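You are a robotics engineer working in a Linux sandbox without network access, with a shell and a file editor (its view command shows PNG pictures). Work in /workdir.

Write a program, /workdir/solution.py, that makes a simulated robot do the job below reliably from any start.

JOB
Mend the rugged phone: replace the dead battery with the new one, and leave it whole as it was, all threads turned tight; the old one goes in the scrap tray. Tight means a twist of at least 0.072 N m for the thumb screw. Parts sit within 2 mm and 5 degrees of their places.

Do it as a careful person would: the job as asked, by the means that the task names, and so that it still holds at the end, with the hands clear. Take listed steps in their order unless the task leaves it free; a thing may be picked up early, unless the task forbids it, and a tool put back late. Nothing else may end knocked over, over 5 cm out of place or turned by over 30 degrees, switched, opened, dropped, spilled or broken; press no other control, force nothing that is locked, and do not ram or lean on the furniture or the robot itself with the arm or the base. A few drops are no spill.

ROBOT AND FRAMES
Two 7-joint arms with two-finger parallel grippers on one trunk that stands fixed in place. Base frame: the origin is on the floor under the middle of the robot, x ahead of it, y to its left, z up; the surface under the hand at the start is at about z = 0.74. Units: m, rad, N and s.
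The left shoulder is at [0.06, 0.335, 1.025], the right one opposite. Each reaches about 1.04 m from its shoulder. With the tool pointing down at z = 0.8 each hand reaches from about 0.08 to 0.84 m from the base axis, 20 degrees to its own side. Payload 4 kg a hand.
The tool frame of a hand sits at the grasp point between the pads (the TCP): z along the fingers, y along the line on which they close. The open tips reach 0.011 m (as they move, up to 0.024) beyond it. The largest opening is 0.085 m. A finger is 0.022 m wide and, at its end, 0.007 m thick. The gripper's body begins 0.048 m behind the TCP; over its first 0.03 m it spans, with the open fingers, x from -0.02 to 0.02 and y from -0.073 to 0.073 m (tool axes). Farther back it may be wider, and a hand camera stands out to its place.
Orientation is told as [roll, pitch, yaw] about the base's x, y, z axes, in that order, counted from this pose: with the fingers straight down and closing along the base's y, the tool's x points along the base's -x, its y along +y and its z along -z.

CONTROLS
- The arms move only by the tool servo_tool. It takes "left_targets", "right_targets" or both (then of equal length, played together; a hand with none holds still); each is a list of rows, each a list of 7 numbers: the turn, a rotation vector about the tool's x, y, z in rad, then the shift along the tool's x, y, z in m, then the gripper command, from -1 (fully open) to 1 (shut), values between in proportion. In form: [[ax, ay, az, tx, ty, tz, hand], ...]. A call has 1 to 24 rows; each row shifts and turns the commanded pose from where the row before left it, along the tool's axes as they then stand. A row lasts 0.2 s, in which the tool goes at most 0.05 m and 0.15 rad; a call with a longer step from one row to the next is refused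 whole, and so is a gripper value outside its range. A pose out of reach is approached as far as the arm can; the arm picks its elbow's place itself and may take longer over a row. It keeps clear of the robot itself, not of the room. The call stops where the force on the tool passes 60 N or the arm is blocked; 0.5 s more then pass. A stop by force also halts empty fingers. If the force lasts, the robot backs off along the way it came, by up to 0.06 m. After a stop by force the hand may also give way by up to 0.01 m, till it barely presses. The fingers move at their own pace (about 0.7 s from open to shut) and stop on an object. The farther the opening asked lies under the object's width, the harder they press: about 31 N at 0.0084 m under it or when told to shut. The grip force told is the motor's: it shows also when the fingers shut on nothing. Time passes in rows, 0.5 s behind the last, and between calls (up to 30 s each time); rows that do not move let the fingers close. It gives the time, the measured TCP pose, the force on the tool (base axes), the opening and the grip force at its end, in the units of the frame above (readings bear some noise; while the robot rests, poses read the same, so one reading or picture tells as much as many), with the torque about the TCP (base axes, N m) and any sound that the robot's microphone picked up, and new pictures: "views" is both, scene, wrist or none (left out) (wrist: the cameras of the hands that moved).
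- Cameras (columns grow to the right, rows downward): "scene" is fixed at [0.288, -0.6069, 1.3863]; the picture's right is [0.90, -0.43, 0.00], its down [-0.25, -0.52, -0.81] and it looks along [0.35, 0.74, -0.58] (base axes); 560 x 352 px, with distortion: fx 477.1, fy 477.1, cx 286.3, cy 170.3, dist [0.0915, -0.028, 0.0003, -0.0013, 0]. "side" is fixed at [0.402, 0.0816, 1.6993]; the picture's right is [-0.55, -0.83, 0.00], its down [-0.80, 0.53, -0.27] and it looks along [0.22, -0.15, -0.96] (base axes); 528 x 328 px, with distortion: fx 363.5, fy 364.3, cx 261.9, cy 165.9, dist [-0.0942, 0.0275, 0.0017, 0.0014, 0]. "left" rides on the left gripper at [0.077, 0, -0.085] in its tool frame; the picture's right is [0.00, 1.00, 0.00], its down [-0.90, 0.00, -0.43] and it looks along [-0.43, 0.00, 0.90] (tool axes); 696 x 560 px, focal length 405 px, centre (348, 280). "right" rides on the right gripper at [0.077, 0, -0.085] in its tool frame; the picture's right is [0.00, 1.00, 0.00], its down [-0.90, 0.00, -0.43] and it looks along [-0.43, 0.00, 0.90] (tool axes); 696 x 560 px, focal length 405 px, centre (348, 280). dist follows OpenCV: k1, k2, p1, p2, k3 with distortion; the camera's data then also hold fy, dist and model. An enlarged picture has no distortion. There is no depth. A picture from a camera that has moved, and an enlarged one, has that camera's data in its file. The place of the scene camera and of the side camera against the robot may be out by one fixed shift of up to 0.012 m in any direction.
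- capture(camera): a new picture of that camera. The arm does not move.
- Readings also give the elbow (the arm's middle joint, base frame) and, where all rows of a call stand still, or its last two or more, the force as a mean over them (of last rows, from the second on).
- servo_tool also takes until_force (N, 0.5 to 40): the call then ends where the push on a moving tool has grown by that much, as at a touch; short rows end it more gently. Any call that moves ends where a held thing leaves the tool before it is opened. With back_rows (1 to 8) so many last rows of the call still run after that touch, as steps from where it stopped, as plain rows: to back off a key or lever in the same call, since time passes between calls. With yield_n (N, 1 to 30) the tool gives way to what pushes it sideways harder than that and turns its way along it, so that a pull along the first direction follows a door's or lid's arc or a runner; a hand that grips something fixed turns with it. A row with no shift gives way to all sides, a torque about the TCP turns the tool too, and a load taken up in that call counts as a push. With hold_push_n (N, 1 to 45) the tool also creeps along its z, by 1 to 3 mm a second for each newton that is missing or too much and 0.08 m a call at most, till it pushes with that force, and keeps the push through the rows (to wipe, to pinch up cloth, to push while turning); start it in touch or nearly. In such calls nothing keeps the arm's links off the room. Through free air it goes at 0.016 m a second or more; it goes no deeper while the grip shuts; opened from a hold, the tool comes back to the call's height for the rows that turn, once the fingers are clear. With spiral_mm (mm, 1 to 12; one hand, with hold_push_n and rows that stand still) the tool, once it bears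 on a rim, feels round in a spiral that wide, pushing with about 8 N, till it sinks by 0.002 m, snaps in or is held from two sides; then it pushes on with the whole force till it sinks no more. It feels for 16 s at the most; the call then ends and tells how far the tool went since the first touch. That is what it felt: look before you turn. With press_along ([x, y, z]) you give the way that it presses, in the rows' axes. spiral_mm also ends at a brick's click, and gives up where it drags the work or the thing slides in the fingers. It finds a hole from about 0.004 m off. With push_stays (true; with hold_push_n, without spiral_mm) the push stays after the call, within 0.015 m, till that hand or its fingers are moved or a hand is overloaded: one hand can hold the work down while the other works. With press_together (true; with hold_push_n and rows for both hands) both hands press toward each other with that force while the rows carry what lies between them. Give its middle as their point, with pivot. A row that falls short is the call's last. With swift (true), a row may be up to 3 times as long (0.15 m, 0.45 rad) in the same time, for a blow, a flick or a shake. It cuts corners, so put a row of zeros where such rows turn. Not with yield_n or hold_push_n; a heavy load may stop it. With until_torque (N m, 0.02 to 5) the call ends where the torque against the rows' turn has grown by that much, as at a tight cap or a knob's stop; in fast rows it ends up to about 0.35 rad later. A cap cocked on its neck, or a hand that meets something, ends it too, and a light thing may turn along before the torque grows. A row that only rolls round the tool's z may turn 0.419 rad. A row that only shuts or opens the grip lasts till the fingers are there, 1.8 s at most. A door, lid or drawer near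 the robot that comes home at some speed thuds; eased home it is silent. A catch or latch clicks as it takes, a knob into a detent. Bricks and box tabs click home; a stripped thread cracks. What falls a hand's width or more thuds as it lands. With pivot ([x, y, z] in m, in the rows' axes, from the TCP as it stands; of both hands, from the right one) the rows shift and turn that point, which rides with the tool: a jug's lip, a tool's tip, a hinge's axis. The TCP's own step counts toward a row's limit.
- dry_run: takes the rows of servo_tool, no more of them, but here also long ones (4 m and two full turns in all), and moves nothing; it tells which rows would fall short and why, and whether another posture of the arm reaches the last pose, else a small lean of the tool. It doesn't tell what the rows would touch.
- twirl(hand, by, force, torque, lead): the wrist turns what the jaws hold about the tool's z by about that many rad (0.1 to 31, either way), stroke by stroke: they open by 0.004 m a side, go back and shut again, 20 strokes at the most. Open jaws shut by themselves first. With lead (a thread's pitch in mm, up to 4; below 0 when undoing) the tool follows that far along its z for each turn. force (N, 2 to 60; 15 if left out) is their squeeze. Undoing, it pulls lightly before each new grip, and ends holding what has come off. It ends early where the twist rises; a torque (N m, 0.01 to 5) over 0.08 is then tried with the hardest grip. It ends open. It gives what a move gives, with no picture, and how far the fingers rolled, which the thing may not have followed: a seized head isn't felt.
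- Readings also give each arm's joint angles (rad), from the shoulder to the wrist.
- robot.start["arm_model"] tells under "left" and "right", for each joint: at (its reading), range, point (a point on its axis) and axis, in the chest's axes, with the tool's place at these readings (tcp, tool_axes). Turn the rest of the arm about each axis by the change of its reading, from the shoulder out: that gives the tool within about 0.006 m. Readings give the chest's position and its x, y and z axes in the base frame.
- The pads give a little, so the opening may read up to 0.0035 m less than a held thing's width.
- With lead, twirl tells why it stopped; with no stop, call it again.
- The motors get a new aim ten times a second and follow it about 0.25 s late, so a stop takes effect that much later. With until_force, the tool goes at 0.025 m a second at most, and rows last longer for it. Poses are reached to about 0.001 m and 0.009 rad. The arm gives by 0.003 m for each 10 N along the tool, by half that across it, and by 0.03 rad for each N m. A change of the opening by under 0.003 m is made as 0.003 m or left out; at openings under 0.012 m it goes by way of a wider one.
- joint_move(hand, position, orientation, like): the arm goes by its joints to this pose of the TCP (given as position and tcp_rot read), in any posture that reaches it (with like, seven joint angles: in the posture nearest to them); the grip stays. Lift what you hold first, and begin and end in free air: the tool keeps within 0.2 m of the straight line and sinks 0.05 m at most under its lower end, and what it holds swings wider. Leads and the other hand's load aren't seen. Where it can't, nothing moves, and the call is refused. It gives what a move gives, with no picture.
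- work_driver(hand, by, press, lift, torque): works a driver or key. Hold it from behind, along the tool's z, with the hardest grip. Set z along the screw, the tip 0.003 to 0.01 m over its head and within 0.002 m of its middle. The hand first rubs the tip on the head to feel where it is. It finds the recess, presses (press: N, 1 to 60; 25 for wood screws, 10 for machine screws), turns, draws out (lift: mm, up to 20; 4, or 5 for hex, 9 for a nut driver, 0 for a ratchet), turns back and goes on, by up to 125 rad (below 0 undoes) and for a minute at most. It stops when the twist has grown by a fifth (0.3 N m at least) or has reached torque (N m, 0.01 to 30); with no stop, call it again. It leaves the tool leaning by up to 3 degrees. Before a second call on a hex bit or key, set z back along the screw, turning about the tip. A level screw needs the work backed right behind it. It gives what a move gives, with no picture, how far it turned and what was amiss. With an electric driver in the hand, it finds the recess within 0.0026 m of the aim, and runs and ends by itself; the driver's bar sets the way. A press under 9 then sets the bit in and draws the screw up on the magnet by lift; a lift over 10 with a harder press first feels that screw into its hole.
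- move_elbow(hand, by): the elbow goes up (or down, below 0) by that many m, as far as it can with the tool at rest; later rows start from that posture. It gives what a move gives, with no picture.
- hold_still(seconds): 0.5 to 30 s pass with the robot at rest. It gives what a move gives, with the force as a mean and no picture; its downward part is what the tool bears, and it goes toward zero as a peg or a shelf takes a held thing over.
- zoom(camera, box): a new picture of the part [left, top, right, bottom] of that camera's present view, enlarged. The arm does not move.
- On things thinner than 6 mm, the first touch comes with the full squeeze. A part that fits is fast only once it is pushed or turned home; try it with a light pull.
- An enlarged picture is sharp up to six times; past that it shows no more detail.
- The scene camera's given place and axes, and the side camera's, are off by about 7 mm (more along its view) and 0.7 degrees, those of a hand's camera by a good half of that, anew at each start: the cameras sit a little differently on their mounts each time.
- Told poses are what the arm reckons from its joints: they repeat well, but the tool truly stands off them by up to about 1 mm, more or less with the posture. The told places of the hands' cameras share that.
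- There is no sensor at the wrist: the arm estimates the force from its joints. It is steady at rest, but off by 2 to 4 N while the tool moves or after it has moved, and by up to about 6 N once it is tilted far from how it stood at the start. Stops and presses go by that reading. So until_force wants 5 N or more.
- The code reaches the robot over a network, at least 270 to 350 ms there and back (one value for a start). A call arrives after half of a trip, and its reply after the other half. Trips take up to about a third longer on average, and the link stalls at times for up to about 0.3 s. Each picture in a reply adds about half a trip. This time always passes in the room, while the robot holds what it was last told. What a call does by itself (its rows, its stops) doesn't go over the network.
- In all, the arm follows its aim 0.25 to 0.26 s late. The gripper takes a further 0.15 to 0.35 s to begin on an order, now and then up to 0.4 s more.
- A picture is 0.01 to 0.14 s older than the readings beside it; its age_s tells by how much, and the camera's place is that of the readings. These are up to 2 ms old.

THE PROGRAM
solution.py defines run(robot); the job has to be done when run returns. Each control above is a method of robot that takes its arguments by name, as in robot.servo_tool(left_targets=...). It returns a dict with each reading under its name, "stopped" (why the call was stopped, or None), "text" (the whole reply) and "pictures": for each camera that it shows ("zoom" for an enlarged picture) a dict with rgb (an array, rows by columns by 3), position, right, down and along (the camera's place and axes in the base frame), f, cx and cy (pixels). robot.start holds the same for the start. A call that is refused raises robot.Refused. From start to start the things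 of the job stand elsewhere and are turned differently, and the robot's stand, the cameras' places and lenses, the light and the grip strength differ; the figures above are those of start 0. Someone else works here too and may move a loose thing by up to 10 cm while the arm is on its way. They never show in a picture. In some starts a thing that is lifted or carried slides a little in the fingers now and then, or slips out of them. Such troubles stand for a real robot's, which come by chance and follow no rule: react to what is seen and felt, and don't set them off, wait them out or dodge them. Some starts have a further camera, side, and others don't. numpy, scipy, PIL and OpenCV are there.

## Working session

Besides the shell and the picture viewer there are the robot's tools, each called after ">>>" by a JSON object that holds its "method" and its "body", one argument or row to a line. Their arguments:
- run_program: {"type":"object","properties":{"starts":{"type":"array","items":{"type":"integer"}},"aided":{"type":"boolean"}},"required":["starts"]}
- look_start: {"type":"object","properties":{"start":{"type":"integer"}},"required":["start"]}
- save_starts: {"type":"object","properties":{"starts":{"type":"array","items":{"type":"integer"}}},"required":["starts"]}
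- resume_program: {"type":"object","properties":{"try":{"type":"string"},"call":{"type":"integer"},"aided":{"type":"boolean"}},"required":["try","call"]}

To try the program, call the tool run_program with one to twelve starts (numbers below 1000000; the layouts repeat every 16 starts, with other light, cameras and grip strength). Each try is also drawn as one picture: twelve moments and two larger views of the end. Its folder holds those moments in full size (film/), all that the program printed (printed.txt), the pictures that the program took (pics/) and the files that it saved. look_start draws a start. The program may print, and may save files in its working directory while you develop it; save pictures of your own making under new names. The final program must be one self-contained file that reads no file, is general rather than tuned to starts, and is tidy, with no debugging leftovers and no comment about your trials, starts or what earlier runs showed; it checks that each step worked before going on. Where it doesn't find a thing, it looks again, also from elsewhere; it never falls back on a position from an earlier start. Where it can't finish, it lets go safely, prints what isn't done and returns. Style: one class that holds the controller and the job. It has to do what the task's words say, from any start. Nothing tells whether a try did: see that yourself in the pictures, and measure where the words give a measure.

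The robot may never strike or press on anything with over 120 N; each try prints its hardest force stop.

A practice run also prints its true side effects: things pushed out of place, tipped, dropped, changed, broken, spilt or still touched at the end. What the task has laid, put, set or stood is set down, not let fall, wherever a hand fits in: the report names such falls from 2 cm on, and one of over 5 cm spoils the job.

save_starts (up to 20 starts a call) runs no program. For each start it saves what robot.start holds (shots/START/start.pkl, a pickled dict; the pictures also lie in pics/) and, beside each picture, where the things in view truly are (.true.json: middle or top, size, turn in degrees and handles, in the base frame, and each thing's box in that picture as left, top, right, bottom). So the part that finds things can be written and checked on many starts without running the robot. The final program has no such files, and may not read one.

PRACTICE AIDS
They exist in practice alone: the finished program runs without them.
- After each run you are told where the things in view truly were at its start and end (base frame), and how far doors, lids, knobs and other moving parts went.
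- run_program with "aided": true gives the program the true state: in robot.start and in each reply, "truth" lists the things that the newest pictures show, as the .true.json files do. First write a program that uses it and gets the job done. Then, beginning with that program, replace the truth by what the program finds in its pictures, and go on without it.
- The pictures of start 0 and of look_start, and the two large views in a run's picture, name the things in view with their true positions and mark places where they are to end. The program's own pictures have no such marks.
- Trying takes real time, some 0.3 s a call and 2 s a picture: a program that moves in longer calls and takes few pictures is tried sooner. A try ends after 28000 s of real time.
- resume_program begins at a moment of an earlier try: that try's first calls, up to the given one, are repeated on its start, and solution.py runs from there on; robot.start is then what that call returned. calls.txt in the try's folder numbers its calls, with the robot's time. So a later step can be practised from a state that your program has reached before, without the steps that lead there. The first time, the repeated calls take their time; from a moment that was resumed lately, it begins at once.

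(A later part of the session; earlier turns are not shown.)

```bash
cd /workdir && sed -n 520,1100p job.py
```

```text
        self.play([(self.stance[hand], opening)], hand)
        return self.reply[hand + '_width']

    def touch(self, target, normal=(0, 0, 1), hand='right'):
        """Lowers the hand onto something that should stop it at a point; gives how high above that it ends."""
        gap = np.inf
        for _ in range(4):
            here = self.stance[hand]
            goal = here + up((target - here[:3]) @ normal - 0.009, normal)
            free = self.play([(stance, self.opening[hand]) for stance in line(here, goal, 0.0018)], hand, until_force=6)
            before, gap = gap, (self.hand_pose(hand)[:3, 3] - target) @ normal
            if free or gap < 0.001 or gap > before - 0.0004:
                break
        return gap

    def feel(self, point, yaw=-PI, push=False, doubt=0.0):
        """The height at which the shut fingertips meet something near a point, whose height may be in doubt."""
        stance = within_reach(point + [0, 0, 0.012], yaw) + up(-0.012)
        stance[:3] -= 0.008 * np.sign(stance[4]) * frame(yaw=yaw)[:3, 0] + [0, 0, tip_rise(0, stance[4])]
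        self.travel(stance + up(0.007 + doubt), 0.0)
        self.touch(stance[:3] - [0, 0, doubt])
        if push:
            self.push()
        height = point[2] + self.hand_pose()[2, 3] - stance[2]
        self.rise(0.01)
        return height

    def push(self):
        """Pushes down firmly on what the right hand touches, and eases off again."""
        self.move(self.stance['right'] + up(-0.027), step=0.002, until_force=32)
        self.rise(self.hand_pose()[2, 3] - self.stance['right'][2])

    # ------------------------------------------------------------------------ looking

    def picture(self):
        shot = self.robot.capture(camera='right')['pictures']['right']
        return corrected(View(np.asarray(shot['rgb'], np.float32), self.hand_pose() @ CAMERA, shot['f'],
                              np.array([shot['cx'], shot['cy']]) - 0.5), self.camera_fix)

    def look(self, point, yaw, height=0.15):
        """A picture of a point, from the empty right hand's camera at a height above it."""
        hand = point + placed(frame(yaw=yaw), CAMERA[:3, 2] * height / CAMERA[2, 2] - CAMERA[:3, 3])
        hand[2] = max(hand[2], self.phone[2, 3] + 0.015)
        self.travel(stance_at(hand, yaw), WIDE, exact=False)
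        return self.picture()

    def sweep(self, centre, z):
        """Wide views of a place and then of its surroundings, each with the point that it is aimed at."""
        for dx, dy in ((0, 0), (-0.05, -0.15), (-0.05, 0.15), (-0.2, -0.05), (-0.15, -0.3), (-0.2, 0.2)):
            point = np.array([centre[0] + dx, centre[1] + dy, z])
            yield self.look(point, bearing(point) - 0.4, 0.3), point

    def grasp_yaw(self, pose, turn):
        low, high = roll_range(pose[:3, 3])
        return nearest_angle(heading(pose) + turn, np.clip(turn, low + PI / 2, high - PI / 2), PI)

    def measure(self, part, guess):
        """A close look at a part near where it should be; gives its pose, or None."""
        view = self.look(guess[:3, 3], self.grasp_yaw(guess, part.turn))
        pose, share = fit(view, part.marks, snap(view, part.marks, guess, 0.004), FLAT)
        return pose if share > 0.85 and tilt(guess) < LEVEL else recognise(view, part, guess, 0.05)

    def seek(self, part, centre):
        """Seeks a part in its seat, on the table and on the phone."""
        self.free_phone()
        rim = self.phone[2, 3]
        pose = self.measure(part, self.seat_of(part)) if self.on_phone(frame(*centre[:2])) else None
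        if pose is not None:
            return pose
        for view, point in self.sweep(centre, rim + MAT_Z):
            for around, half, z in ((point, 0.2, rim + MAT_Z + part.size[2]), (self.phone[:3, 3], 0.12, rim + 0.004)):
                rough = recognise(view, part, frame(*around[:2], z, heading(self.phone)), half)
                if rough is not None and abs(rough[2, 3] - z) < 0.025 and rough[0, 3] < self.phone[0, 3] + 0.14:
                    pose = recognise(self.look(rough[:3, 3], self.grasp_yaw(rough, part.turn)), part, rough, 0.05)
                    if pose is not None:
                        return pose
        raise Trouble(f'the {part.name} was not found')

    def find(self, part):
        """A part's pose, by a close look where it was last or else by a search."""
        guess = self.places[part.name]
        pose = None if np.isnan(guess[2, 3]) else self.measure(part, guess)
        self.places[part.name] = self.seek(part, guess[:3, 3]) if pose is None else pose
        return self.places[part.name]

    def place_of(self, part):
        """Where a part was last seen or put; one that has been lost is sought."""
        return self.find(part) if np.isnan(self.places[part.name][2, 3]) else self.places[part.name]

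    def find_area(self, area, z):
        """The pose of the mat or the tray, from a view that is aimed at it."""
        guess = self.places.get(area.name, self.phone)
        for view, point in self.sweep(guess[:3, 3], z):
            score, pose = spot(view, area, point, 0.25, z)[0]
            if score > 0.25 and np.linalg.norm(pose[:2, 3] - point[:2]) > 0.04:
                point = pose[:3, 3]
                score, pose = spot(self.look(point, bearing(point) - 0.4, 0.3), area, point, 0.1, z)[0]
            if score > 0.35:
                self.places[area.name] = pose
                return pose
        raise Trouble(f'the {area.name} was not found')

    def choose_spots(self, part):
        """Looks for free places for a part: on the mat, or for the cover on the table before it."""
        centre, size, colour = self.places[MAT.name][:3, 3], (max(0.07, part.size[0] + 0.036), 0.07), 'blue'
        if part is COVER:
            centre, size, colour = centre + [-0.19, 0.04, TABLE_Z - MAT_Z], (0.16, 0.11), 'table'
        view = self.look(centre, bearing(centre) - 0.4, 0.26)
        self.spots = free_spots(view, centre, 0.17, centre[2], size, colour, 3)

    def measure_phone(self, yaw):
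        """Measures the open phone by its bay and its screw holes; gives the picture."""
        for turn in (0, 0.4, -0.4):
            view = self.look(self.phone[:3, 3], yaw + turn)
            pose, share = fit(view, OPEN_PHONE, snap(view, OPEN_PHONE, self.phone, 0.002, 0.03), FLAT)
            if share > 0.45:
                self.phone = pose
                return view
        raise Trouble('the open phone was not seen in its jig')

    def hole_spacing(self):
        """How far apart the phone's screw holes seem to be; farther when the phone has been raised."""
        view = self.picture()
        far, near = (fit(view, SCREW_HOLE, snap(view, SCREW_HOLE, self.phone @ frame(x), 0.006, 0), FLAT)[0]
                     for x in (SCREW_X, -SCREW_X))
        return np.linalg.norm(far[:3, 3] - near[:3, 3])

    def seat_of(self, part):
        return self.phone @ frame(part.seat[0], 0, part.seat[1])

    def in_seat(self, part, pose, within=0.003):
        return np.linalg.norm(pose[:3, 3] - self.seat_of(part)[:3, 3]) < within and tilt(pose) < 2 * LEVEL

    def on_phone(self, pose):
        return inside(pose[:3, 3], self.phone, 0.2, 0.11)

    def scrapped(self, tray):
        """Looks whether the dead battery lies in the tray."""
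        view = self.look(tray[:3, 3], bearing(tray[:3, 3]) - 0.4, 0.2)
        score, pose = spot(view, DEAD_BATTERY, tray[:3, 3], 0.02, self.phone[2, 3] + MAT_Z + DEAD_BATTERY.size[2])[0]
        return inside((pose if score > 0.5 else self.find(DEAD_BATTERY))[:3, 3], tray, *TRAY.size[:2])

    def load_offset(self):
        """How far the held part lies off its assumed place along the hand's x; None if it isn't seen."""
        hand = self.hand_pose()
        return slide_along(self.picture(), self.load.marks, hand @ self.held, hand[:3, 0])

    # ------------------------------------------------------------------------ handling

    def take(self, part, pose, turn, aside=0.0):
        """Grips a part and lifts it a little; tells whether the fingers got hold of it."""
        yaw, rim = self.grasp_yaw(pose, turn), self.phone[2, 3]
        width = part.size[1] if abs(np.cos(turn)) > 0.5 else part.size[0]
        opening, seated, flat, lean = width + 0.009, self.in_seat(part, pose), tilt(pose) < LEVEL, 0.0
        if flat or seated:
            pose = frame(*pose[:2, 3], (self.seat_of(part) if seated else pose)[2, 3], heading(pose))
            lean = max((within_reach([*place[:2, 3], rim + 0.02], yaw)[4] for place in (pose, self.seat_of(part))), key=abs)
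        grasp = frame(yaw=yaw - heading(pose)) @ frame(aside, pitch=lean)
        top, normal = stance_of(pose @ grasp, yaw), pose[:3, 2]
        ready = top + up(0.007 - tip_rise(opening, lean), normal)
        above = max(0.0, rim + 0.006 - pose[2, 3] - 0.007) + (0.0 if flat else 0.02)
        self.travel(ready + up(above), opening)
        if above < 0.002 or self.move(ready, step=0.005, until_force=8) or self.stance['right'][2] < ready[2] + 0.002:
            gap = self.touch(top[:3] - (part.size[2] + tip_rise(opening, lean)) * normal, normal)
            on_ground = pose[2, 3] - part.size[2] + gap < rim + MAT_Z + 0.0012
            if flat and on_ground and abs(gap) < 0.005:
                sight = placed(frame(yaw=self.grasp_yaw(pose, part.turn)), CAMERA[:3, 2])
                pose[:3, 3] += sight * gap / sight[2]
                top, gap = stance_of(pose @ grasp, yaw), 0.0
            depth = min(part.depth if flat or seated else part.size[2], part.size[2] - gap - 0.0007)
            if depth > 0.0025:
                self.move(top + up(-depth - tip_rise(width, lean), normal), step=0.002)
                if abs(self.grip(width - 0.009) - width) < 0.003:
                    self.lift(part, pose, grasp)
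                    return True
                self.grip(opening)
        self.rise(0.012)
        return False

    def lift(self, part, pose, grasp):
        """Notes how a gripped part sits in the hand, lifts it clear and, if it lay tilted, holds it level."""
        x, _, z = placed(np.linalg.inv(self.hand_pose()), pose[:3, 3])
        self.load, self.held = part, np.linalg.inv(grasp)
        self.held[:3, 3] = x, 0, z
        self.held[0, 3] += self.load_offset() or 0.0
        in_bay = self.on_phone(pose) and pose[2, 3] < self.phone[2, 3] - 0.002
        caught = part.name in BATTERIES and in_bay and not self.ease_out(pose)
        start = self.hand_pose()[2, 3]
        while self.hand_pose()[2, 3] < start + 0.005:
            if caught or self.stance['right'][2] > start + 0.025 or not self.rise(0.008, 0.002):
                self.release()
                raise Trouble(f'the {part.name} did not come along')
        if tilt(pose) > LEVEL:
            self.rise(max(0.0, self.phone[2, 3] + CARRY - self.stance['right'][2]), 0.01)
            self.move(stance_at(self.stance['right'][:3], self.stance['right'][3]))

    def ease_out(self, pose):
        """Raises a gripped battery past the lip of the bay; tells whether it got there and the phone stayed down."""
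        across, spacing, start = self.phone[:3, 1], self.hole_spacing(), self.hand_pose()[2, 3]
        askew = nearest_angle(heading(pose) - heading(self.phone), 0, PI)
        middle = self.stance['right'] - np.r_[across * ((pose - self.phone)[:3, 3] @ across), askew, 0, 0]
        for aside in (0, 0.0008, -0.0008, 0.0016, -0.0016):
            stance = middle + np.r_[aside * across, 0, 0, 0]
            self.move(stance, stance + up(0.005), step=0.002)
            if self.hand_pose()[2, 3] > start + 0.003 and self.hole_spacing() < spacing + 0.001:
                return True
            self.move(stance, step=0.002)
        return False

    def shift(self, part):
        """Takes a part by whichever sides can be gripped, and lays it on a free place."""
        turns = [part.turn] if part is COVER else [part.turn, part.turn + PI / 2]
        if not any(self.take(part, self.find(part), turn, aside) for aside in (0, 0.008, -0.008) for turn in turns):
            raise Trouble(f'the {part.name} could not be gripped')
        self.put_down()

    def fetch(self, part):
        """Takes a part by its proper sides; one that lies badly is first moved to a free place."""
        pose = self.find(part)
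        for _ in range(3):
            if tilt(pose) < LEVEL:
                if self.take(part, pose, part.turn):
                    if not self.on_phone(pose):
                        self.spots = [pose[:3, 3] - [0, 0, part.size[2]]] + self.spots
                    return
                missed, pose = pose, self.find(part)
                if np.linalg.norm(pose[:2, 3] - missed[:2, 3]) > 0.003:
                    continue
            self.choose_spots(part)
            self.shift(part)
            pose = self.find(part)
        raise Trouble(f'the {part.name} could not be gripped')

    def stance_for(self, pose):
        """The stance that brings the held part to a pose."""
        return stance_of(pose @ np.linalg.inv(self.held), -PI + 0.4)

    def carry_over(self, stance):
        self.travel(stance + up(self.phone[2, 3] + CARRY - stance[2]))

    def lose_load(self):
        part, self.load = self.load, None
        self.places[part.name] = frame(*self.hand_pose()[:2, 3], np.nan)
        raise Trouble(f'the {part.name} slipped out of the fingers')

    def release(self):
        if self.load:
            self.places[self.load.name], self.load = self.hand_pose() @ self.held, None
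        self.grip(min(WIDE, self.reply['right_width'] + 0.008))
        self.rise(0.012)

    def put_down(self):
        """Sets the held part down on the first of the chosen places that proves to be free."""
        part = self.load
        for point in self.spots:
            top = point[2] + part.size[2]
            stance = self.stance_for(frame(*point[:2], top, heading(self.phone)))
            stance[3] = nearest_angle(stance[3], self.stance['right'][3], PI if self.on_phone(self.hand_pose()) else 2 * PI)
            self.carry_over(stance)
            self.move(stance + up(0.014))
            if self.touch(stance[:3]) < 0.0055:
                self.release()
                self.places[part.name][2, 3] = min(top, self.places[part.name][2, 3])
                return
        self.release()

    def insert(self, part):
        """Lowers the held part into its seat, and tries round about it where it meets an edge."""
        self.carry_over(self.stance_for(self.seat_of(part)))
        for number, offset in enumerate(SEARCH):
            stance = self.stance_for(self.seat_of(part) @ frame(*offset))
            self.move(stance + up(part.entry + 0.002), step=0.004)
            self.trim(0.6)
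            if number % 3 == 0:
                slid = self.load_offset()
                if slid is None or abs(slid) > 0.0005:
                    raise Trouble(f'the {part.name} has slid in the fingers')
            if self.touch(stance[:3]) < 0.0022 + 0.0001 * number:
                if part.name in CLIPS:
                    self.push()
                if part.name not in CLIPS or self.snapped or self.hand_pose()[2, 3] < stance[2] + 0.0007:
                    return
            self.trim(0.3)
        raise Trouble(f'the {part.name} did not go into its place')

    def stand_aside(self):
        if self.on_phone(self.hand_pose()):
            self.travel(stance_at(self.phone[:3, 3] + [-0.02, -0.17, 0.05], self.stance['right'][3]))

    def hold_phone(self):
        """The left hand holds the phone down in its jig, leaning out of the right hand's way."""
        if self.holding_phone:
            return
        self.stand_aside()
        self.holding_phone = True
        yaw, lean = heading(self.phone) + 2.25, PI / 3
        on_rim = stance_at(placed(self.phone, [-0.047, 0.031, 0]) - 0.011 * frame(yaw=yaw, pitch=lean)[:3, 0], yaw, lean)
        self.swing('left', on_rim + up(0.08), LEFT_HOLDING)
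        if not self.move(on_rim + up(0.008), hand='left') or abs(self.touch(on_rim[:3], hand='left')) > 0.003:
            raise Trouble('the left hand did not find the rim of the phone')
        down = -self.aim['left'][2, :3]
        self.play([(self.stance['left'], 0.0)] * 5, 'left', hold_push_n=30, press_along=down.tolist(), push_stays=True)

    def free_phone(self):
        if self.holding_phone:
            self.stand_aside()
            self.rise(0.1, 0.02, 'left')
            self.swing('left', LEFT_REST, LEFT_RESTING)
            self.holding_phone = False

    # ------------------------------------------------------------------------ the screws

    def screw_point(self, side, height):
        """A point on a screw's axis, at a height above the underside of its head."""
        return placed(self.seat_of(COVER), [side * SCREW_X, 0, height + np.clip(self.undone[side] * PITCH, 0, THREAD)])

    def screw_stroke(self, side):
        return stroke_on(self.screw_point(side, 0.0012))

    def reach_screw(self, side):
        stances = self.screw_stroke(side)
        middle = stances[len(stances) // 2]
        self.travel(middle + up(0.014), 0.028)
        if not self.move(middle, step=0.004, until_force=8) and self.stance['right'][2] > middle[2] + 0.002:
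            raise Trouble('the fingers met something beside a screw')

    def turn_screw(self, side, goal, squeeze=0.010, **options):
        """One stroke toward a count of turns undone; tells whether the hand got through it."""
        angle = 2 * PI * (goal - self.undone[side])
        stances = self.screw_stroke(side)[::1 if angle > 0 else -1]
        while len(stances) > 2 and abs(stances[-1][3] - stances[1][3]) > abs(angle):
            stances.pop(0)
        start, here = stances[0][3], self.stance['right'][3]
        back = sorted((stance for stance in self.screw_stroke(side) if min(here, start) < stance[3] < max(here, start)),
                      key=lambda stance: abs(stance[3] - here))
        back = back[::2 if stances[0][4] else 1] + [stances[0]] * 2
        self.play([(stance, 0.028) for stance in back] + [(stances[0], squeeze)], swift=True)
        if abs(self.reply['right_width'] - HEAD) > 0.003:
            raise Trouble('the fingers missed a screw')
        press = 0.001 if angle < 0 and self.undone[side] > 3.5 else 0.0
        steps = [(stance + up(PITCH * (stance[3] - start) / (2 * PI) - press), squeeze) for stance in stances[1:]]
        through = self.play(steps + [(steps[-1][0], 0.028)], **options)
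        self.undone[side] += (self.stance['right'][3] - start) / (2 * PI)
        if not through:
            self.grip(0.028)
        return through

    def run_screw(self, side, goal):
        way = np.sign(goal - self.undone[side])
        self.reach_screw(side)
        while way * (goal - self.undone[side]) > 0:
            if not self.turn_screw(side, goal):
                raise Trouble('a screw could not be turned')

    def count_turns(self, side):
        """Feels by how many turns a screw stands out."""
        top = self.feel(self.screw_point(side, HEAD_HEIGHT))
        self.undone[side] = (top - self.head_top.setdefault(side, top)) / PITCH
        return self.undone[side]

    def undo_screw(self, side):
        """Undoes a screw until it stands loose in the cover."""
        self.count_turns(side)
        self.run_screw(side, TURNS)
        if self.count_turns(side) < THREAD / PITCH - 1:
            raise Trouble('a screw has not come free')

    def tighten_screw(self, side):
        """Runs a screw down, turns on until the pads slip on its head, and feels for the twist."""
        if not -2 < self.count_turns(side) < 8:
            raise Trouble('a screw does not stand in the cover')
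        if self.undone[side] > 0.7:
            self.run_screw(side, -0.2)
            if self.count_turns(side) > 0.7:
                raise Trouble('a screw has not gone down')
        self.run_screw(side, -0.8)
        if all(self.turn_screw(side, self.undone[side] - 0.15, squeeze, until_torque=TIGHT)
               for squeeze in (0.009, 0.008, 0.008, 0.007)):
            raise Trouble('a screw does not get tight')

    # ------------------------------------------------------------------------ the steps

    def get_ready(self):
        """Brings both arms from whatever posture they have into the one that the job needs."""
        self.swing('left', LEFT_REST, LEFT_RESTING)
        self.grip(0.0, 'left')
        self.swing('right', RIGHT_READY, RIGHT_WORKING)

    def survey(self):
        """Finds the phone, calibrates the hand's camera on the cover, and feels the cover's height."""
        for view, point in self.sweep(self.phone[:3, 3], NOMINAL_RIM):
            cover = recognise(view, COVER, frame(*point + [0, 0, COVER.seat[1]]), 0.2)
            if cover is not None:
                break
        else:
            raise Trouble('the phone was not found')
        mat = spot(view, MAT, cover[:3, 3], 0.3, NOMINAL_RIM + MAT_Z)[0][1]
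        views, poses = [], []
        for dx, dy, yaw, height in SURVEY:
            view = self.look(cover[:3, 3] + [dx, dy, 0], yaw, height)
            seen = recognise(view, COVER, cover, 0.02)
            if seen is not None:
                views.append(view)
                poses.append(fit(view, STRIPES, seen, FREE)[0])
        if len(views) < len(SURVEY) - 2:
            raise Trouble('the cover was not seen clearly')
        top = self.feel(np.mean(poses, 0)[:3, 3], doubt=0.012)
        fix, cover, error = calibrate(views, poses, top)
        if error > 5:
            raise Trouble('the views of the cover do not agree')
        self.camera_fix = self.camera_fix + fix
        self.phone = cover @ frame(z=-COVER.seat[1])
        mat[2, 3] = self.phone[2, 3] + MAT_Z
        self.places = {part.name: self.seat_of(part) for part in (COVER, BRACKET, CONNECTOR, DEAD_BATTERY)}
        self.places[MAT.name], self.places[NEW_BATTERY.name] = mat, frame(*mat[:2, 3], np.nan)

    def remove(self, part):
        """Takes a part off the phone and lays it aside."""
        if self.on_phone(self.place_of(part)):
            self.choose_spots(part)
            if part.name in CLIPS and self.in_seat(part, self.places[part.name]):
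                self.hold_phone()
            self.shift(part)
            if self.on_phone(self.find(part)):
                raise Trouble(f'the {part.name} still lies on the phone')

    def scrap_battery(self):
        """Sets the dead battery down in the scrap tray."""
        part, floor = DEAD_BATTERY, self.phone[2, 3] + MAT_Z
        self.free_phone()
        tray = self.find_area(TRAY, floor + TRAY.size[2] / 2)
        if self.in_seat(part, self.places[part.name]):
            self.measure_phone(part.turn)
        elif self.scrapped(tray):
            return
        self.fetch(part)
        point = [*tray[:2, 3], self.phone[2, 3] + CARRY]
        square = within_reach(point, nearest_angle(heading(tray), self.stance['right'][3], PI / 2))
        stance = square if abs(square[4]) < 0.1 else within_reach(point, bearing(point) - PI)
        dip = part.size[1] / 2 * abs(np.sin(stance[4]))
        self.travel(stance + up(max(0.0, dip - 0.007)))
        stance[2] = floor + part.size[2] - self.held[2, 3] + dip
        self.move(stance + up(0.02))
        if self.touch(stance[:3]) > 0.012:
            raise Trouble('the dead battery met something above the floor of the tray')
        self.release()
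        if not self.scrapped(tray):
            raise Trouble('the dead battery is not in the tray')

    def install(self, part):
        """Puts a part in its place in the phone, and presses a clip till it snaps."""
        if not self.on_phone(self.place_of(part)):
            self.measure_phone(part.turn)
        elif part.name in CLIPS and self.in_seat(part, self.places[part.name]):
            self.hold_phone()
        self.fetch(part)
        self.snapped = False
        self.insert(part)
        self.release()
        self.free_phone()
        top = self.seat_of(part)[:3, 3]
        if part.name in CLIPS and not self.snapped:
            if self.feel(top, part.turn, push=True) > top[2] + 0.0007 and not self.snapped:
                raise Trouble(f'the {part.name} has not snapped home')
        pose = self.find(part)
        if not self.in_seat(part, pose, 0.002):
            raise Trouble(f'the {part.name} does not sit in its place')
        if part is COVER:
            self.phone = frame(*pose[:2, 3], self.phone[2, 3], heading(pose))

    def clear_hands(self):
        self.free_phone()
        self.travel(stance_at(self.phone[:3, 3] + [-0.25, -0.05, 0.25], -0.5 * PI), WIDE, exact=False)

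    def attempt(self, step, *arguments):
        """Does a step; after trouble it lets go safely and tries again. Tells whether it is done."""
        for _ in range(5):
            try:
                step(*arguments)
                return True
            except (Trouble, self.robot.Refused) as trouble:
                print(f'Trouble: {trouble}.')
                self.let_go()
        return False

    def let_go(self):
        """Frees the right hand: what it holds is set down first."""
        for action in (self.put_down, self.release) if self.load else (self.release,):
            try:
                self.follow('right')
                return action()
            except (Trouble, self.robot.Refused) as trouble:
                print(f'Trouble: {trouble}.')

    def steps(self):
        screws = {'far': 1, 'near': -1}
        return [('get the arms ready', self.get_ready), ('find the phone', self.survey),
                *[(f'undo the {name} screw', self.undo_screw, side) for name, side in screws.items()],
                *[(f'take off the {part.name}', self.remove, part) for part in (COVER, BRACKET, CONNECTOR)],
                ('scrap the dead battery', self.scrap_battery),
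                *[(f'put in the {part.name}', self.install, part) for part in (NEW_BATTERY, CONNECTOR, BRACKET, COVER)],
                *[(f'tighten the {name} screw', self.tighten_screw, side) for name, side in screws.items()]]

    def work(self):
        steps = self.steps()
        while steps and self.attempt(*steps[0][1:]):
            steps.pop(0)
        self.attempt(self.clear_hands)
        print('Not done: ' + ', '.join(step[0] for step in steps) + '.' if steps else 'The phone is mended.')


def run(robot):
    Mender(robot).work()
```

```bash
cd /workdir && cat harness.py ed.py summ.sh pic.py && ls
```

```text
import numpy as np, pickle, json, functools, time, traceback, sys
import job
from job import *
np.set_printoptions(precision=4,suppress=True,linewidth=200)
LOG=[]
def log(*a):
    with open('log.txt','a') as f: f.write(' '.join(str(x) for x in a)+'\n')
def sp(T): return None if T is None else f'({T[0,3]:.4f},{T[1,3]:.4f},{T[2,3]:.4f})y{np.degrees(heading(T)):.1f}t{np.degrees(tilt(T)):.1f}'
def show(x):
    if isinstance(x,Part): return x.name
    if isinstance(x,View): return 'view'
    if isinstance(x,np.ndarray) and x.shape==(4,4): return sp(x)
    if isinstance(x,np.ndarray) and x.ndim>1: return f'arr{x.shape}'
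    if isinstance(x,(float,np.floating)): return f'{x:.4f}'
    if isinstance(x,(list,tuple)): return '['+', '.join(show(i) for i in x[:4])+(' ..%d'%len(x) if len(x)>4 else '')+']'
    return str(x)
class Wrap:
    def __init__(s,robot,n=0): s.r=robot; s.start=robot.start; s.Refused=robot.Refused; s.n=n; s.m=None; s.tr=None
    def __getattr__(s,name):
        def f(**k):
            r=getattr(s.r,name)(**k); s.n+=1
            if r.get('truth'): s.tr=r['truth']
            if name in('capture','zoom'): log(f'      [{s.n}] {name}'); return r
            h='left' if 'left_targets' in k or k.get('hand')=='left' else 'right'
            extra=[l[:130] for l in r['text'].split('\n') if not l.startswith(('left_','right_','chest','clock','stopped','right joints','left joints','stops so far'))]
            rows=k.get(h+'_targets',[]); o={a:b for a,b in k.items() if 'targets' not in a and a not in('swift','press_along')}
            e=(np.array(r[h+'_position'])-s.m.aim[h][:3,3])*1e3
            log(f"      [{s.n}] {h[0]}{len(rows)} {o or ''} t={r['clock']} p={r[h+'_position']} e={e.round(1)} r={r[h+'_tcp_rot']} F={r[h+'_wrist_force']} Tz={r[h+'_ft_torque'][2]} w={r[h+'_width']} g={r[h+'_gripper_force']}",('elb=%s j7=%s'%(r['left_elbow'],r['left_joint angles'][6]) if h=='left' else ''),(r['stopped'] or '').replace('the force on the tool changed by as much as was asked','FORCE').replace('stopped in ','').replace('; the commanded pose is now the measured pose','')[:160],extra or '')
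            return r
        return f
def trace(obj,name,method=True):
    f=getattr(obj,name)
    @functools.wraps(f)
    def g(*a,**k):
        args=', '.join(show(x) for x in (a[1:] if method else a))[:70]
        if method and name not in('see_load','touch'): log(f'  >{name}({args})')
        t=time.process_time()
        r=f(*a,**k)
        if r is not None or not method: log(f'    {name}({args}) = {show(r)}'+('' if method else f' cpu{time.process_time()-t:.1f}'))
        return r
    setattr(obj,name,g)
SKIP={'hand_pose','follow','play','move','travel','rise','grip','picture','look','sweep','grasp_yaw','seat_of','in_seat','on_phone','stance_for','carry_over','viewpoint','holding_path','screw_stroke','stand_aside','steps','work','trim','attempt','place_of','screw_point'}
def instrument():
    for n,f in list(vars(Mender).items()):
        if callable(f) and not n.startswith('_') and n not in SKIP: trace(Mender,n)
    for n in('match','recognise','calibrate','free_spots','spot'): trace(job,n,False)
def save(m,tag):
    d={k:v for k,v in m.__dict__.items() if k not in('robot','reply')}
    d['load']=d['load'] and d['load'].name
    pickle.dump((m.robot.n,d),open(f'ck_{tag}.pkl','wb')); log(f'=== checkpoint {tag} call {m.robot.n} t={m.reply["clock"]}')
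def begin(robot,ck=None):
    instrument(); w=Wrap(robot)
    m=Mender(w); w.m=m
    if ck:
        w.n,d=pickle.load(open(ck,'rb')); m.__dict__.update(d)
        dev=np.linalg.norm(robot.start['right_position']-m.aim['right'][:3,3]); log('resume deviation',dev)
        if dev>0.003: print('DIVERGED',dev)
        m.follow('right')
        m.load={p.name:p for p in(COVER,BRACKET,CONNECTOR,NEW_BATTERY,DEAD_BATTERY)}.get(d['load'])
    return m
def truth(m,*names):
    for t in m.robot.tr or []:
        if any(n in t['name'] for n in names): log('    TRUTH',*[v for k,v in t.items() if k not in('box','size')])

def full(robot,ck=None,first=0,last=99):
    m=begin(robot,ck)
    import builtins
    job.print=lambda *a:(builtins.print(m.reply['clock'],*a),log('!!!',*a))
    steps=m.steps()
    for i,st in enumerate(steps):
        if i<first or i>last: continue
        log('#### STEP',i,st[0],m.reply['clock'])
        if not m.attempt(*st[1:]): print('FAILED',st[0]); break
        save(m,str(i))
    else: print('ALL DONE')
    m.attempt(m.clear_hands)
    return m
class Ed:
    def __init__(s,f='/workdir/job.py'): s.f=f; s.s=open(f).read()
    def rep(s,a,b):
        assert s.s.count(a)==1,(s.s.count(a),a); s.s=s.s.replace(a,b)
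    def between(s,a,b,new):
        i=s.s.index(a); j=s.s.index(b,i) if b else len(s.s); s.s=s.s[:i]+new+s.s[j:]
    def save(s): compile(s.s,s.f,'exec'); open(s.f,'w').write(s.s)
#!/bin/bash
for r in "$@"; do echo "== $r"; grep "#### STEP\|!!!\|count_turns(.*=" runs/$r/log.txt | sed -e 's/#### STEP \([0-9]*\) [a-z ]*/S\1@/' -e 's/ *count_turns(.*) = /c/' | cut -c1-90 | tr '\n' ' '; echo; echo -n "touch gaps: "; awk '/#### STEP 4 /,/#### STEP 12 /' runs/$r/log.txt | grep "touch(.*=\|#### STEP" | sed -e 's/#### STEP \([0-9]*\).*/| S\1/' -e 's/.*= //' | awk '{if($1=="|")printf "%s ",$0; else printf "%.1f ",$1*1000}'; echo; echo -n "offsets: "; grep "load_offset() =" runs/$r/log.txt | awk '{printf "%.1f ",$3*1000}'; echo; grep -o "heard.*" runs/$r/log.txt | tr '\n' ' '; echo; done
import sys
from t12 import *
run=sys.argv[1]; V=views(run); ims=[V[int(c)]().rgb[::-1,::-1,::-1] for c in sys.argv[2:]]
if len(ims)>1 and len(ims)%2: ims.append(ims[0]*0)
cv2.imwrite('v.png',(ims[0] if len(ims)==1 else np.vstack([np.hstack(ims[i:i+2]) for i in range(0,len(ims),2)])).astype(np.uint8))
__pycache__
cal0.py
cal1.py
e1.py
e2.py
e3.py
e4.py
ed.py
fix0.npy
fix1.npy
fix2.npy
fix4.npy
fix7.npy
fix8.npy
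fixA1.npy
geo.py
geo2.py
harness.py
ik.py
job.py
job_v1.py
job_v2.py
job_v3.py
job_v4.py
lib.py
m_scene.png
m_side.png
mont.py
off.py
pic.py
pics
runs
shots
show_truth.py
solution.py
start0
summ.sh
t1.py
t10.py
t11.py
t12.py
t13.py
t14.py
t15.pkl
t15.py
t2.py
t3.py
t4.py
t5.py
t6.py
t7.py
t8.py
t9.py
tri.py
v.png
v2.png
vis.py
vt.py
```

```bash
cd /workdir && cp job.py job_v5.py && ls runs | tail -20 && ls runs/048_start18 && grep -n "checkpoint\|!!!" runs/048_start18/log.txt | head -30 && sed -n 1,12p runs/048_start18/calls.txt | cut -c1-200
```

```text
047_start23
047_start25
047_start26
047_start27
047_start29
047_start30
047_start31
048_start128
048_start129
048_start131
048_start132
048_start136
048_start137
048_start139
048_start143
048_start18
048_start23
048_start26
048_start30
049_start136
calls.txt
ck_0.pkl
ck_1.pkl
ck_2.pkl
ck_3.pkl
ck_4.pkl
ck_5.pkl
ck_6.pkl
ck_7.pkl
film
film.png
log.txt
pics
printed.txt
solution.py
8:=== checkpoint 0 call 3 t=10.3
82:=== checkpoint 1 call 31 t=69.8
181:=== checkpoint 2 call 77 t=261.6
232:=== checkpoint 3 call 99 t=371.6
273:=== checkpoint 4 call 117 t=406.3
320:=== checkpoint 5 call 138 t=455.6
362:=== checkpoint 6 call 156 t=492.5
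422:=== checkpoint 7 call 183 t=550.2
533:!!! Trouble: the new battery slipped out of the fingers.
675:!!! Trouble: the new battery could not be gripped.
792:!!! Trouble: the new battery could not be gripped.
910:!!! Trouble: the new battery could not be gripped.
1028:!!! Trouble: the new battery could not be gripped.
1 6.7 s joint_move
2 8.7 s servo_tool
3 10.3 s joint_move
4 12.7 s servo_tool
5 13.1 s capture
6 19.0 s servo_tool
7 19.4 s capture
8 21.9 s servo_tool
9 22.2 s capture
10 26.0 s servo_tool
11 26.3 s capture
12 28.6 s servo_tool
```

```bash
cd /workdir && grep -n "STEP 8" runs/048_start143/log.txt; awk '/#### STEP 8 /,/#### STEP 9 /' runs/048_start143/log.txt | grep -v "^      \[" | grep -v "  match(\|  spot(" | cut -c1-170 | head -120
```

```text
534:#### STEP 8 put in the new battery 598.4
#### STEP 8 put in the new battery 598.4
  >install(new battery)
  >find(new battery)
  >seek(new battery, [ 0.6901 -0.1794     nan])
  >free_phone()
    recognise(view, new battery, (0.6901,-0.1794,0.7504)y0.4t0.0, 0.2000) = (0.6638,-0.1762,0.7505)y-1.8t0.0 cpu2.4
    recognise(view, new battery, (0.6638,-0.1762,0.7505)y-1.8t0.0, 0.0500) = (0.6640,-0.1763,0.7506)y-1.8t0.0 cpu0.1
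    seek(new battery, [ 0.6901 -0.1794     nan]) = (0.6640,-0.1763,0.7506)y-1.8t0.0
    find(new battery) = (0.6640,-0.1763,0.7506)y-1.8t0.0
  >measure_phone(-1.5708)
    measure_phone(-1.5708) = view
  >fetch(new battery)
  >find(new battery)
  >measure(new battery, (0.6640,-0.1763,0.7506)y-1.8t0.0)
    measure(new battery, (0.6640,-0.1763,0.7506)y-1.8t0.0) = (0.6636,-0.1764,0.7506)y-2.0t0.0
    find(new battery) = (0.6636,-0.1764,0.7506)y-2.0t0.0
  >take(new battery, (0.6636,-0.1764,0.7506)y-2.0t0.0, -1.5708)
    touch([ 0.6636 -0.1764  0.7375], [ 0. -0.  1.]) = 0.0073
    take(new battery, (0.6636,-0.1764,0.7506)y-2.0t0.0, -1.5708) = False
  >find(new battery)
  >measure(new battery, (0.6636,-0.1764,0.7506)y-2.0t0.0)
    recognise(view, new battery, (0.6636,-0.1764,0.7506)y-2.0t0.0, 0.0500) = (0.7002,-0.1272,0.7502)y-2.3t0.0 cpu0.6
    measure(new battery, (0.6636,-0.1764,0.7506)y-2.0t0.0) = (0.7002,-0.1272,0.7502)y-2.3t0.0
    find(new battery) = (0.7002,-0.1272,0.7502)y-2.3t0.0
  >take(new battery, (0.7002,-0.1272,0.7502)y-2.3t0.0, -1.5708)
    touch([ 0.7002 -0.1272  0.7371], [ 0. -0.  1.]) = 0.0005
  >lift(new battery, (0.7002,-0.1270,0.7507)y-2.3t0.0, (0.0000,0.0000,0.0000)y)
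  >load_offset()
    load_offset() = 0.0008
  >lose_load()
!!! Trouble: the new battery slipped out of the fingers.
  >let_go()
  >release()
  >install(new battery)
  >find(new battery)
  >seek(new battery, [ 0.7006 -0.1274     nan])
  >free_phone()
    recognise(view, new battery, (0.7006,-0.1274,0.7504)y0.4t0.0, 0.2000) = (0.7007,-0.1270,0.7504)y-2.3t0.0 cpu0.2
    recognise(view, new battery, (0.7007,-0.1270,0.7504)y-2.3t0.0, 0.0500) = (0.7008,-0.1276,0.7506)y-2.2t0.0 cpu0.1
    seek(new battery, [ 0.7006 -0.1274     nan]) = (0.7008,-0.1276,0.7506)y-2.2t0.0
    find(new battery) = (0.7008,-0.1276,0.7506)y-2.2t0.0
  >measure_phone(-1.5708)
    measure_phone(-1.5708) = view
  >fetch(new battery)
  >find(new battery)
  >measure(new battery, (0.7008,-0.1276,0.7506)y-2.2t0.0)
    measure(new battery, (0.7008,-0.1276,0.7506)y-2.2t0.0) = (0.7003,-0.1273,0.7506)y-2.3t0.0
    find(new battery) = (0.7003,-0.1273,0.7506)y-2.3t0.0
  >take(new battery, (0.7003,-0.1273,0.7506)y-2.3t0.0, -1.5708)
    touch([ 0.7003 -0.1273  0.7375], [ 0. -0.  1.]) = -0.0001
  >lift(new battery, (0.7003,-0.1273,0.7505)y-2.3t0.0, (0.0000,0.0000,0.0000)y)
  >load_offset()
    load_offset() = 0.0003
    take(new battery, (0.7003,-0.1273,0.7506)y-2.3t0.0, -1.5708) = True
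  >insert(new battery)
  >lose_load()
!!! Trouble: the new battery slipped out of the fingers.
  >let_go()
  >release()
  >install(new battery)
  >find(new battery)
  >seek(new battery, [0.6648 0.0103    nan])
  >free_phone()
  >measure(new battery, (0.6605,0.0297,0.7633)y0.4t0.0)
    recognise(view, new battery, (0.6605,0.0297,0.7633)y0.4t0.0, 0.0500) = (0.6824,-0.0585,0.7494)y2.2t2.8 cpu4.8
    measure(new battery, (0.6605,0.0297,0.7633)y0.4t0.0) = (0.6824,-0.0585,0.7494)y2.2t2.8
    seek(new battery, [0.6648 0.0103    nan]) = (0.6824,-0.0585,0.7494)y2.2t2.8
    find(new battery) = (0.6824,-0.0585,0.7494)y2.2t2.8
  >measure_phone(-1.5708)
    measure_phone(-1.5708) = view
  >fetch(new battery)
  >find(new battery)
  >measure(new battery, (0.6824,-0.0585,0.7494)y2.2t2.8)
    measure(new battery, (0.6824,-0.0585,0.7494)y2.2t2.8) = (0.6825,-0.0579,0.7494)y1.8t2.8
    find(new battery) = (0.6825,-0.0579,0.7494)y1.8t2.8
  >take(new battery, (0.6825,-0.0579,0.7494)y1.8t2.8, -1.5708)
    touch([ 0.6825 -0.0579  0.7362], [0. 0. 1.]) = -0.0025
  >lift(new battery, (0.6825,-0.0591,0.7468)y1.8t0.0, (0.0000,0.0000,0.0000)y-)
  >load_offset()
    load_offset() = 0.0028
    take(new battery, (0.6825,-0.0579,0.7494)y1.8t2.8, -1.5708) = True
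  >insert(new battery)
  >load_offset()
    load_offset() = -0.0000
    touch([0.6603 0.0334 0.7552]) = 0.0134
    touch([0.6603 0.0327 0.7552]) = 0.0134
    touch([0.6603 0.034  0.7552]) = 0.0135
  >load_offset()
    load_offset() = -0.0000
    touch([0.6596 0.0334 0.7552]) = 0.0133
    touch([0.6609 0.0334 0.7552]) = 0.0133
    touch([0.6596 0.0327 0.7552]) = 0.0135
  >load_offset()
    load_offset() = -0.0000
    touch([0.6609 0.034  0.7552]) = 0.0131
    touch([0.6609 0.0327 0.7552]) = 0.0134
    touch([0.6596 0.034  0.7552]) = 0.0132
  >load_offset()
    load_offset() = -0.0000
    touch([0.6603 0.0334 0.7552]) = 0.0132
    touch([0.6603 0.0321 0.7552]) = 0.0133
    touch([0.6603 0.0347 0.7552]) = 0.0131
  >load_offset()
    load_offset() = -0.0000
    touch([0.659  0.0334 0.7552]) = 0.0132
    touch([0.6616 0.0334 0.7552]) = 0.0134
    touch([0.6596 0.0321 0.7552]) = 0.0133
  >load_offset()
    load_offset() = -0.0000
    touch([0.6609 0.0347 0.7552]) = 0.0133
    touch([0.6609 0.0321 0.7552]) = 0.0133
    touch([0.6596 0.0347 0.7552]) = 0.0133
!!! Trouble: the new battery did not go into its place.
  >let_go()
  >put_down()
    touch([ 0.6825 -0.0541  0.7412]) = 0.0092
    touch([ 0.7003 -0.1236  0.7425]) = 0.0000
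  >release()
  >install(new battery)
  >measure_phone(-1.5708)
```

```bash
cd /workdir && grep -h "  find(.*) = " runs/04[48]_*/log.txt runs/039_*/log.txt | sed -e 's/.*find(\(.*\)) = .*t\([0-9.]*\)$/\1 \2/' | awk '$NF>0' | sort | uniq -c | sort -k2 | head -70; grep -h "left_wrist_force\|^left" runs/048_start18/printed.txt | head -3; grep "hold_push_n" runs/048_*/log.txt | cut -c1-260 | head -12
```

```text
      4 bracket 0.1
     17 bracket 0.2
     26 bracket 0.3
     12 bracket 0.4
     10 bracket 0.5
      4 bracket 0.6
      2 bracket 0.7
      2 bracket 0.8
      1 bracket 28.6
     11 connector 0.1
     11 connector 0.2
     25 connector 0.3
     10 connector 0.4
      7 connector 0.5
      5 connector 0.6
      1 connector 0.7
      1 connector 0.9
      1 connector 24.1
     19 cover 0.1
     21 cover 0.2
     13 cover 0.3
      6 cover 0.4
      8 cover 0.5
      3 cover 0.6
      1 cover 0.7
      2 cover 0.9
      2 cover 2.9
      1 dead battery 0.2
     29 dead battery 6.1
      6 new battery 0.1
      9 new battery 0.2
      9 new battery 0.3
      6 new battery 0.4
      4 new battery 0.5
      4 new battery 0.8
      3 new battery 10.3
      3 new battery 11.4
      2 new battery 15.2
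      8 new battery 15.4
      4 new battery 15.5
      8 new battery 15.6
      4 new battery 15.7
      3 new battery 15.8
      2 new battery 2.8
      1 new battery 8.9
      1 new battery 9.0
      1 new battery 9.1
     10 new battery 9.5
      2 new battery 9.8
      1 new battery 9.9
runs/048_start128/log.txt:      [121] l5 {'hold_push_n': 30, 'push_stays': True} t=404.9 p=[0.613, 0.0235, 0.7912] e=[ 0.8 -0.4 -0.6] r=[-0.007, 1.082, 2.236] F=[-10.6, 8.3, 25.4] Tz=0.29 w=0.0 g=27.5 elb=[0.4092, 0.257, 1.2481] j7=-0.07  
runs/048_start129/log.txt:      [99] l5 {'hold_push_n': 30, 'push_stays': True} t=344.3 p=[0.5627, 0.0236, 0.7905] e=[ 0.3  0.1 -1. ] r=[-0.007, 1.087, 2.241] F=[-11.0, 7.7, 26.6] Tz=0.56 w=0.0 g=21.5 elb=[0.4049, 0.242, 1.2479] j7=0.033  
runs/048_start131/log.txt:      [99] l5 {'hold_push_n': 30, 'push_stays': True} t=340.6 p=[0.5628, -0.0772, 0.7906] e=[ 0.5 -0.6 -0.6] r=[0.002, 1.077, 2.248] F=[-10.3, 9.2, 29.7] Tz=-0.32 w=0.0 g=33.0 elb=[0.3679, 0.1531, 1.2499] j7=-0.058  
runs/048_start132/log.txt:      [123] l5 {'hold_push_n': 30, 'push_stays': True} t=443.2 p=[0.6634, -0.0277, 0.79] e=[ 1.  -1.  -0.8] r=[-0.011, 1.081, 2.238] F=[-11.4, 7.5, 28.8] Tz=0.26 w=0.0 g=21.0 elb=[0.4107, 0.2341, 1.2359] j7=-0.162  
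runs/048_start137/log.txt:      [115] l5 {'hold_push_n': 30, 'push_stays': True} t=401.3 p=[0.5615, 0.0734, 0.791] e=[-0.4  0.1 -0.6] r=[-0.004, 1.079, 2.243] F=[-11.1, 7.3, 28.8] Tz=-0.12 w=0.0 g=32.3 elb=[0.4121, 0.287, 1.2509] j7=0.044  
runs/048_start139/log.txt:      [123] l5 {'hold_push_n': 30, 'push_stays': True} t=424.3 p=[0.6641, -0.0267, 0.7908] e=[ 1.8  0.  -0.6] r=[-0.007, 1.08, 2.234] F=[-12.3, 7.8, 27.9] Tz=-0.06 w=0.0 g=26.9 elb=[0.4029, 0.2091, 1.2362] j7=-0.264  
runs/048_start143/log.txt:      [124] l5 {'hold_push_n': 30, 'push_stays': True} t=424.9 p=[0.6126, 0.0729, 0.7906] e=[ 0.6  0.2 -1. ] r=[-0.012, 1.084, 2.237] F=[-9.4, 11.5, 27.8] Tz=-0.32 w=0.0 g=22.8 elb=[0.4151, 0.298, 1.2479] j7=-0.058  
runs/048_start18/log.txt:      [123] l5 {'hold_push_n': 30, 'push_stays': True} t=425.2 p=[0.6126, 0.072, 0.7909] e=[ 0.1 -0.7 -0.6] r=[-0.017, 1.081, 2.231] F=[-10.5, 10.5, 29.5] Tz=-0.39 w=0.0 g=33.4 elb=[0.4142, 0.2979, 1.2492] j7=-0.059  
runs/048_start23/log.txt:      [99] l5 {'hold_push_n': 30, 'push_stays': True} t=342.2 p=[0.5627, 0.0228, 0.7912] e=[ 0.1 -0.2 -0.5] r=[-0.017, 1.071, 2.236] F=[-10.0, 5.2, 28.9] Tz=0.23 w=0.0 g=32.4 elb=[0.4011, 0.2379, 1.2528] j7=0.024  
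runs/048_start26/log.txt:      [99] l5 {'hold_push_n': 30, 'push_stays': True} t=348.8 p=[0.5614, 0.0221, 0.7912] e=[ 0.1 -0.5 -0.6] r=[-0.007, 1.075, 2.239] F=[-11.1, 6.0, 32.7] Tz=0.05 w=0.0 g=19.2 elb=[0.4021, 0.24, 1.252] j7=0.026  
runs/048_start30/log.txt:      [99] l5 {'hold_push_n': 30, 'push_stays': True} t=346.1 p=[0.5623, 0.0247, 0.7908] e=[ 0.2  0.4 -0.5] r=[0.002, 1.077, 2.248] F=[-6.4, 6.2, 31.3] Tz=-0.41 w=0.0 g=26.6 elb=[0.4029, 0.241, 1.2518] j7=0.019  
```

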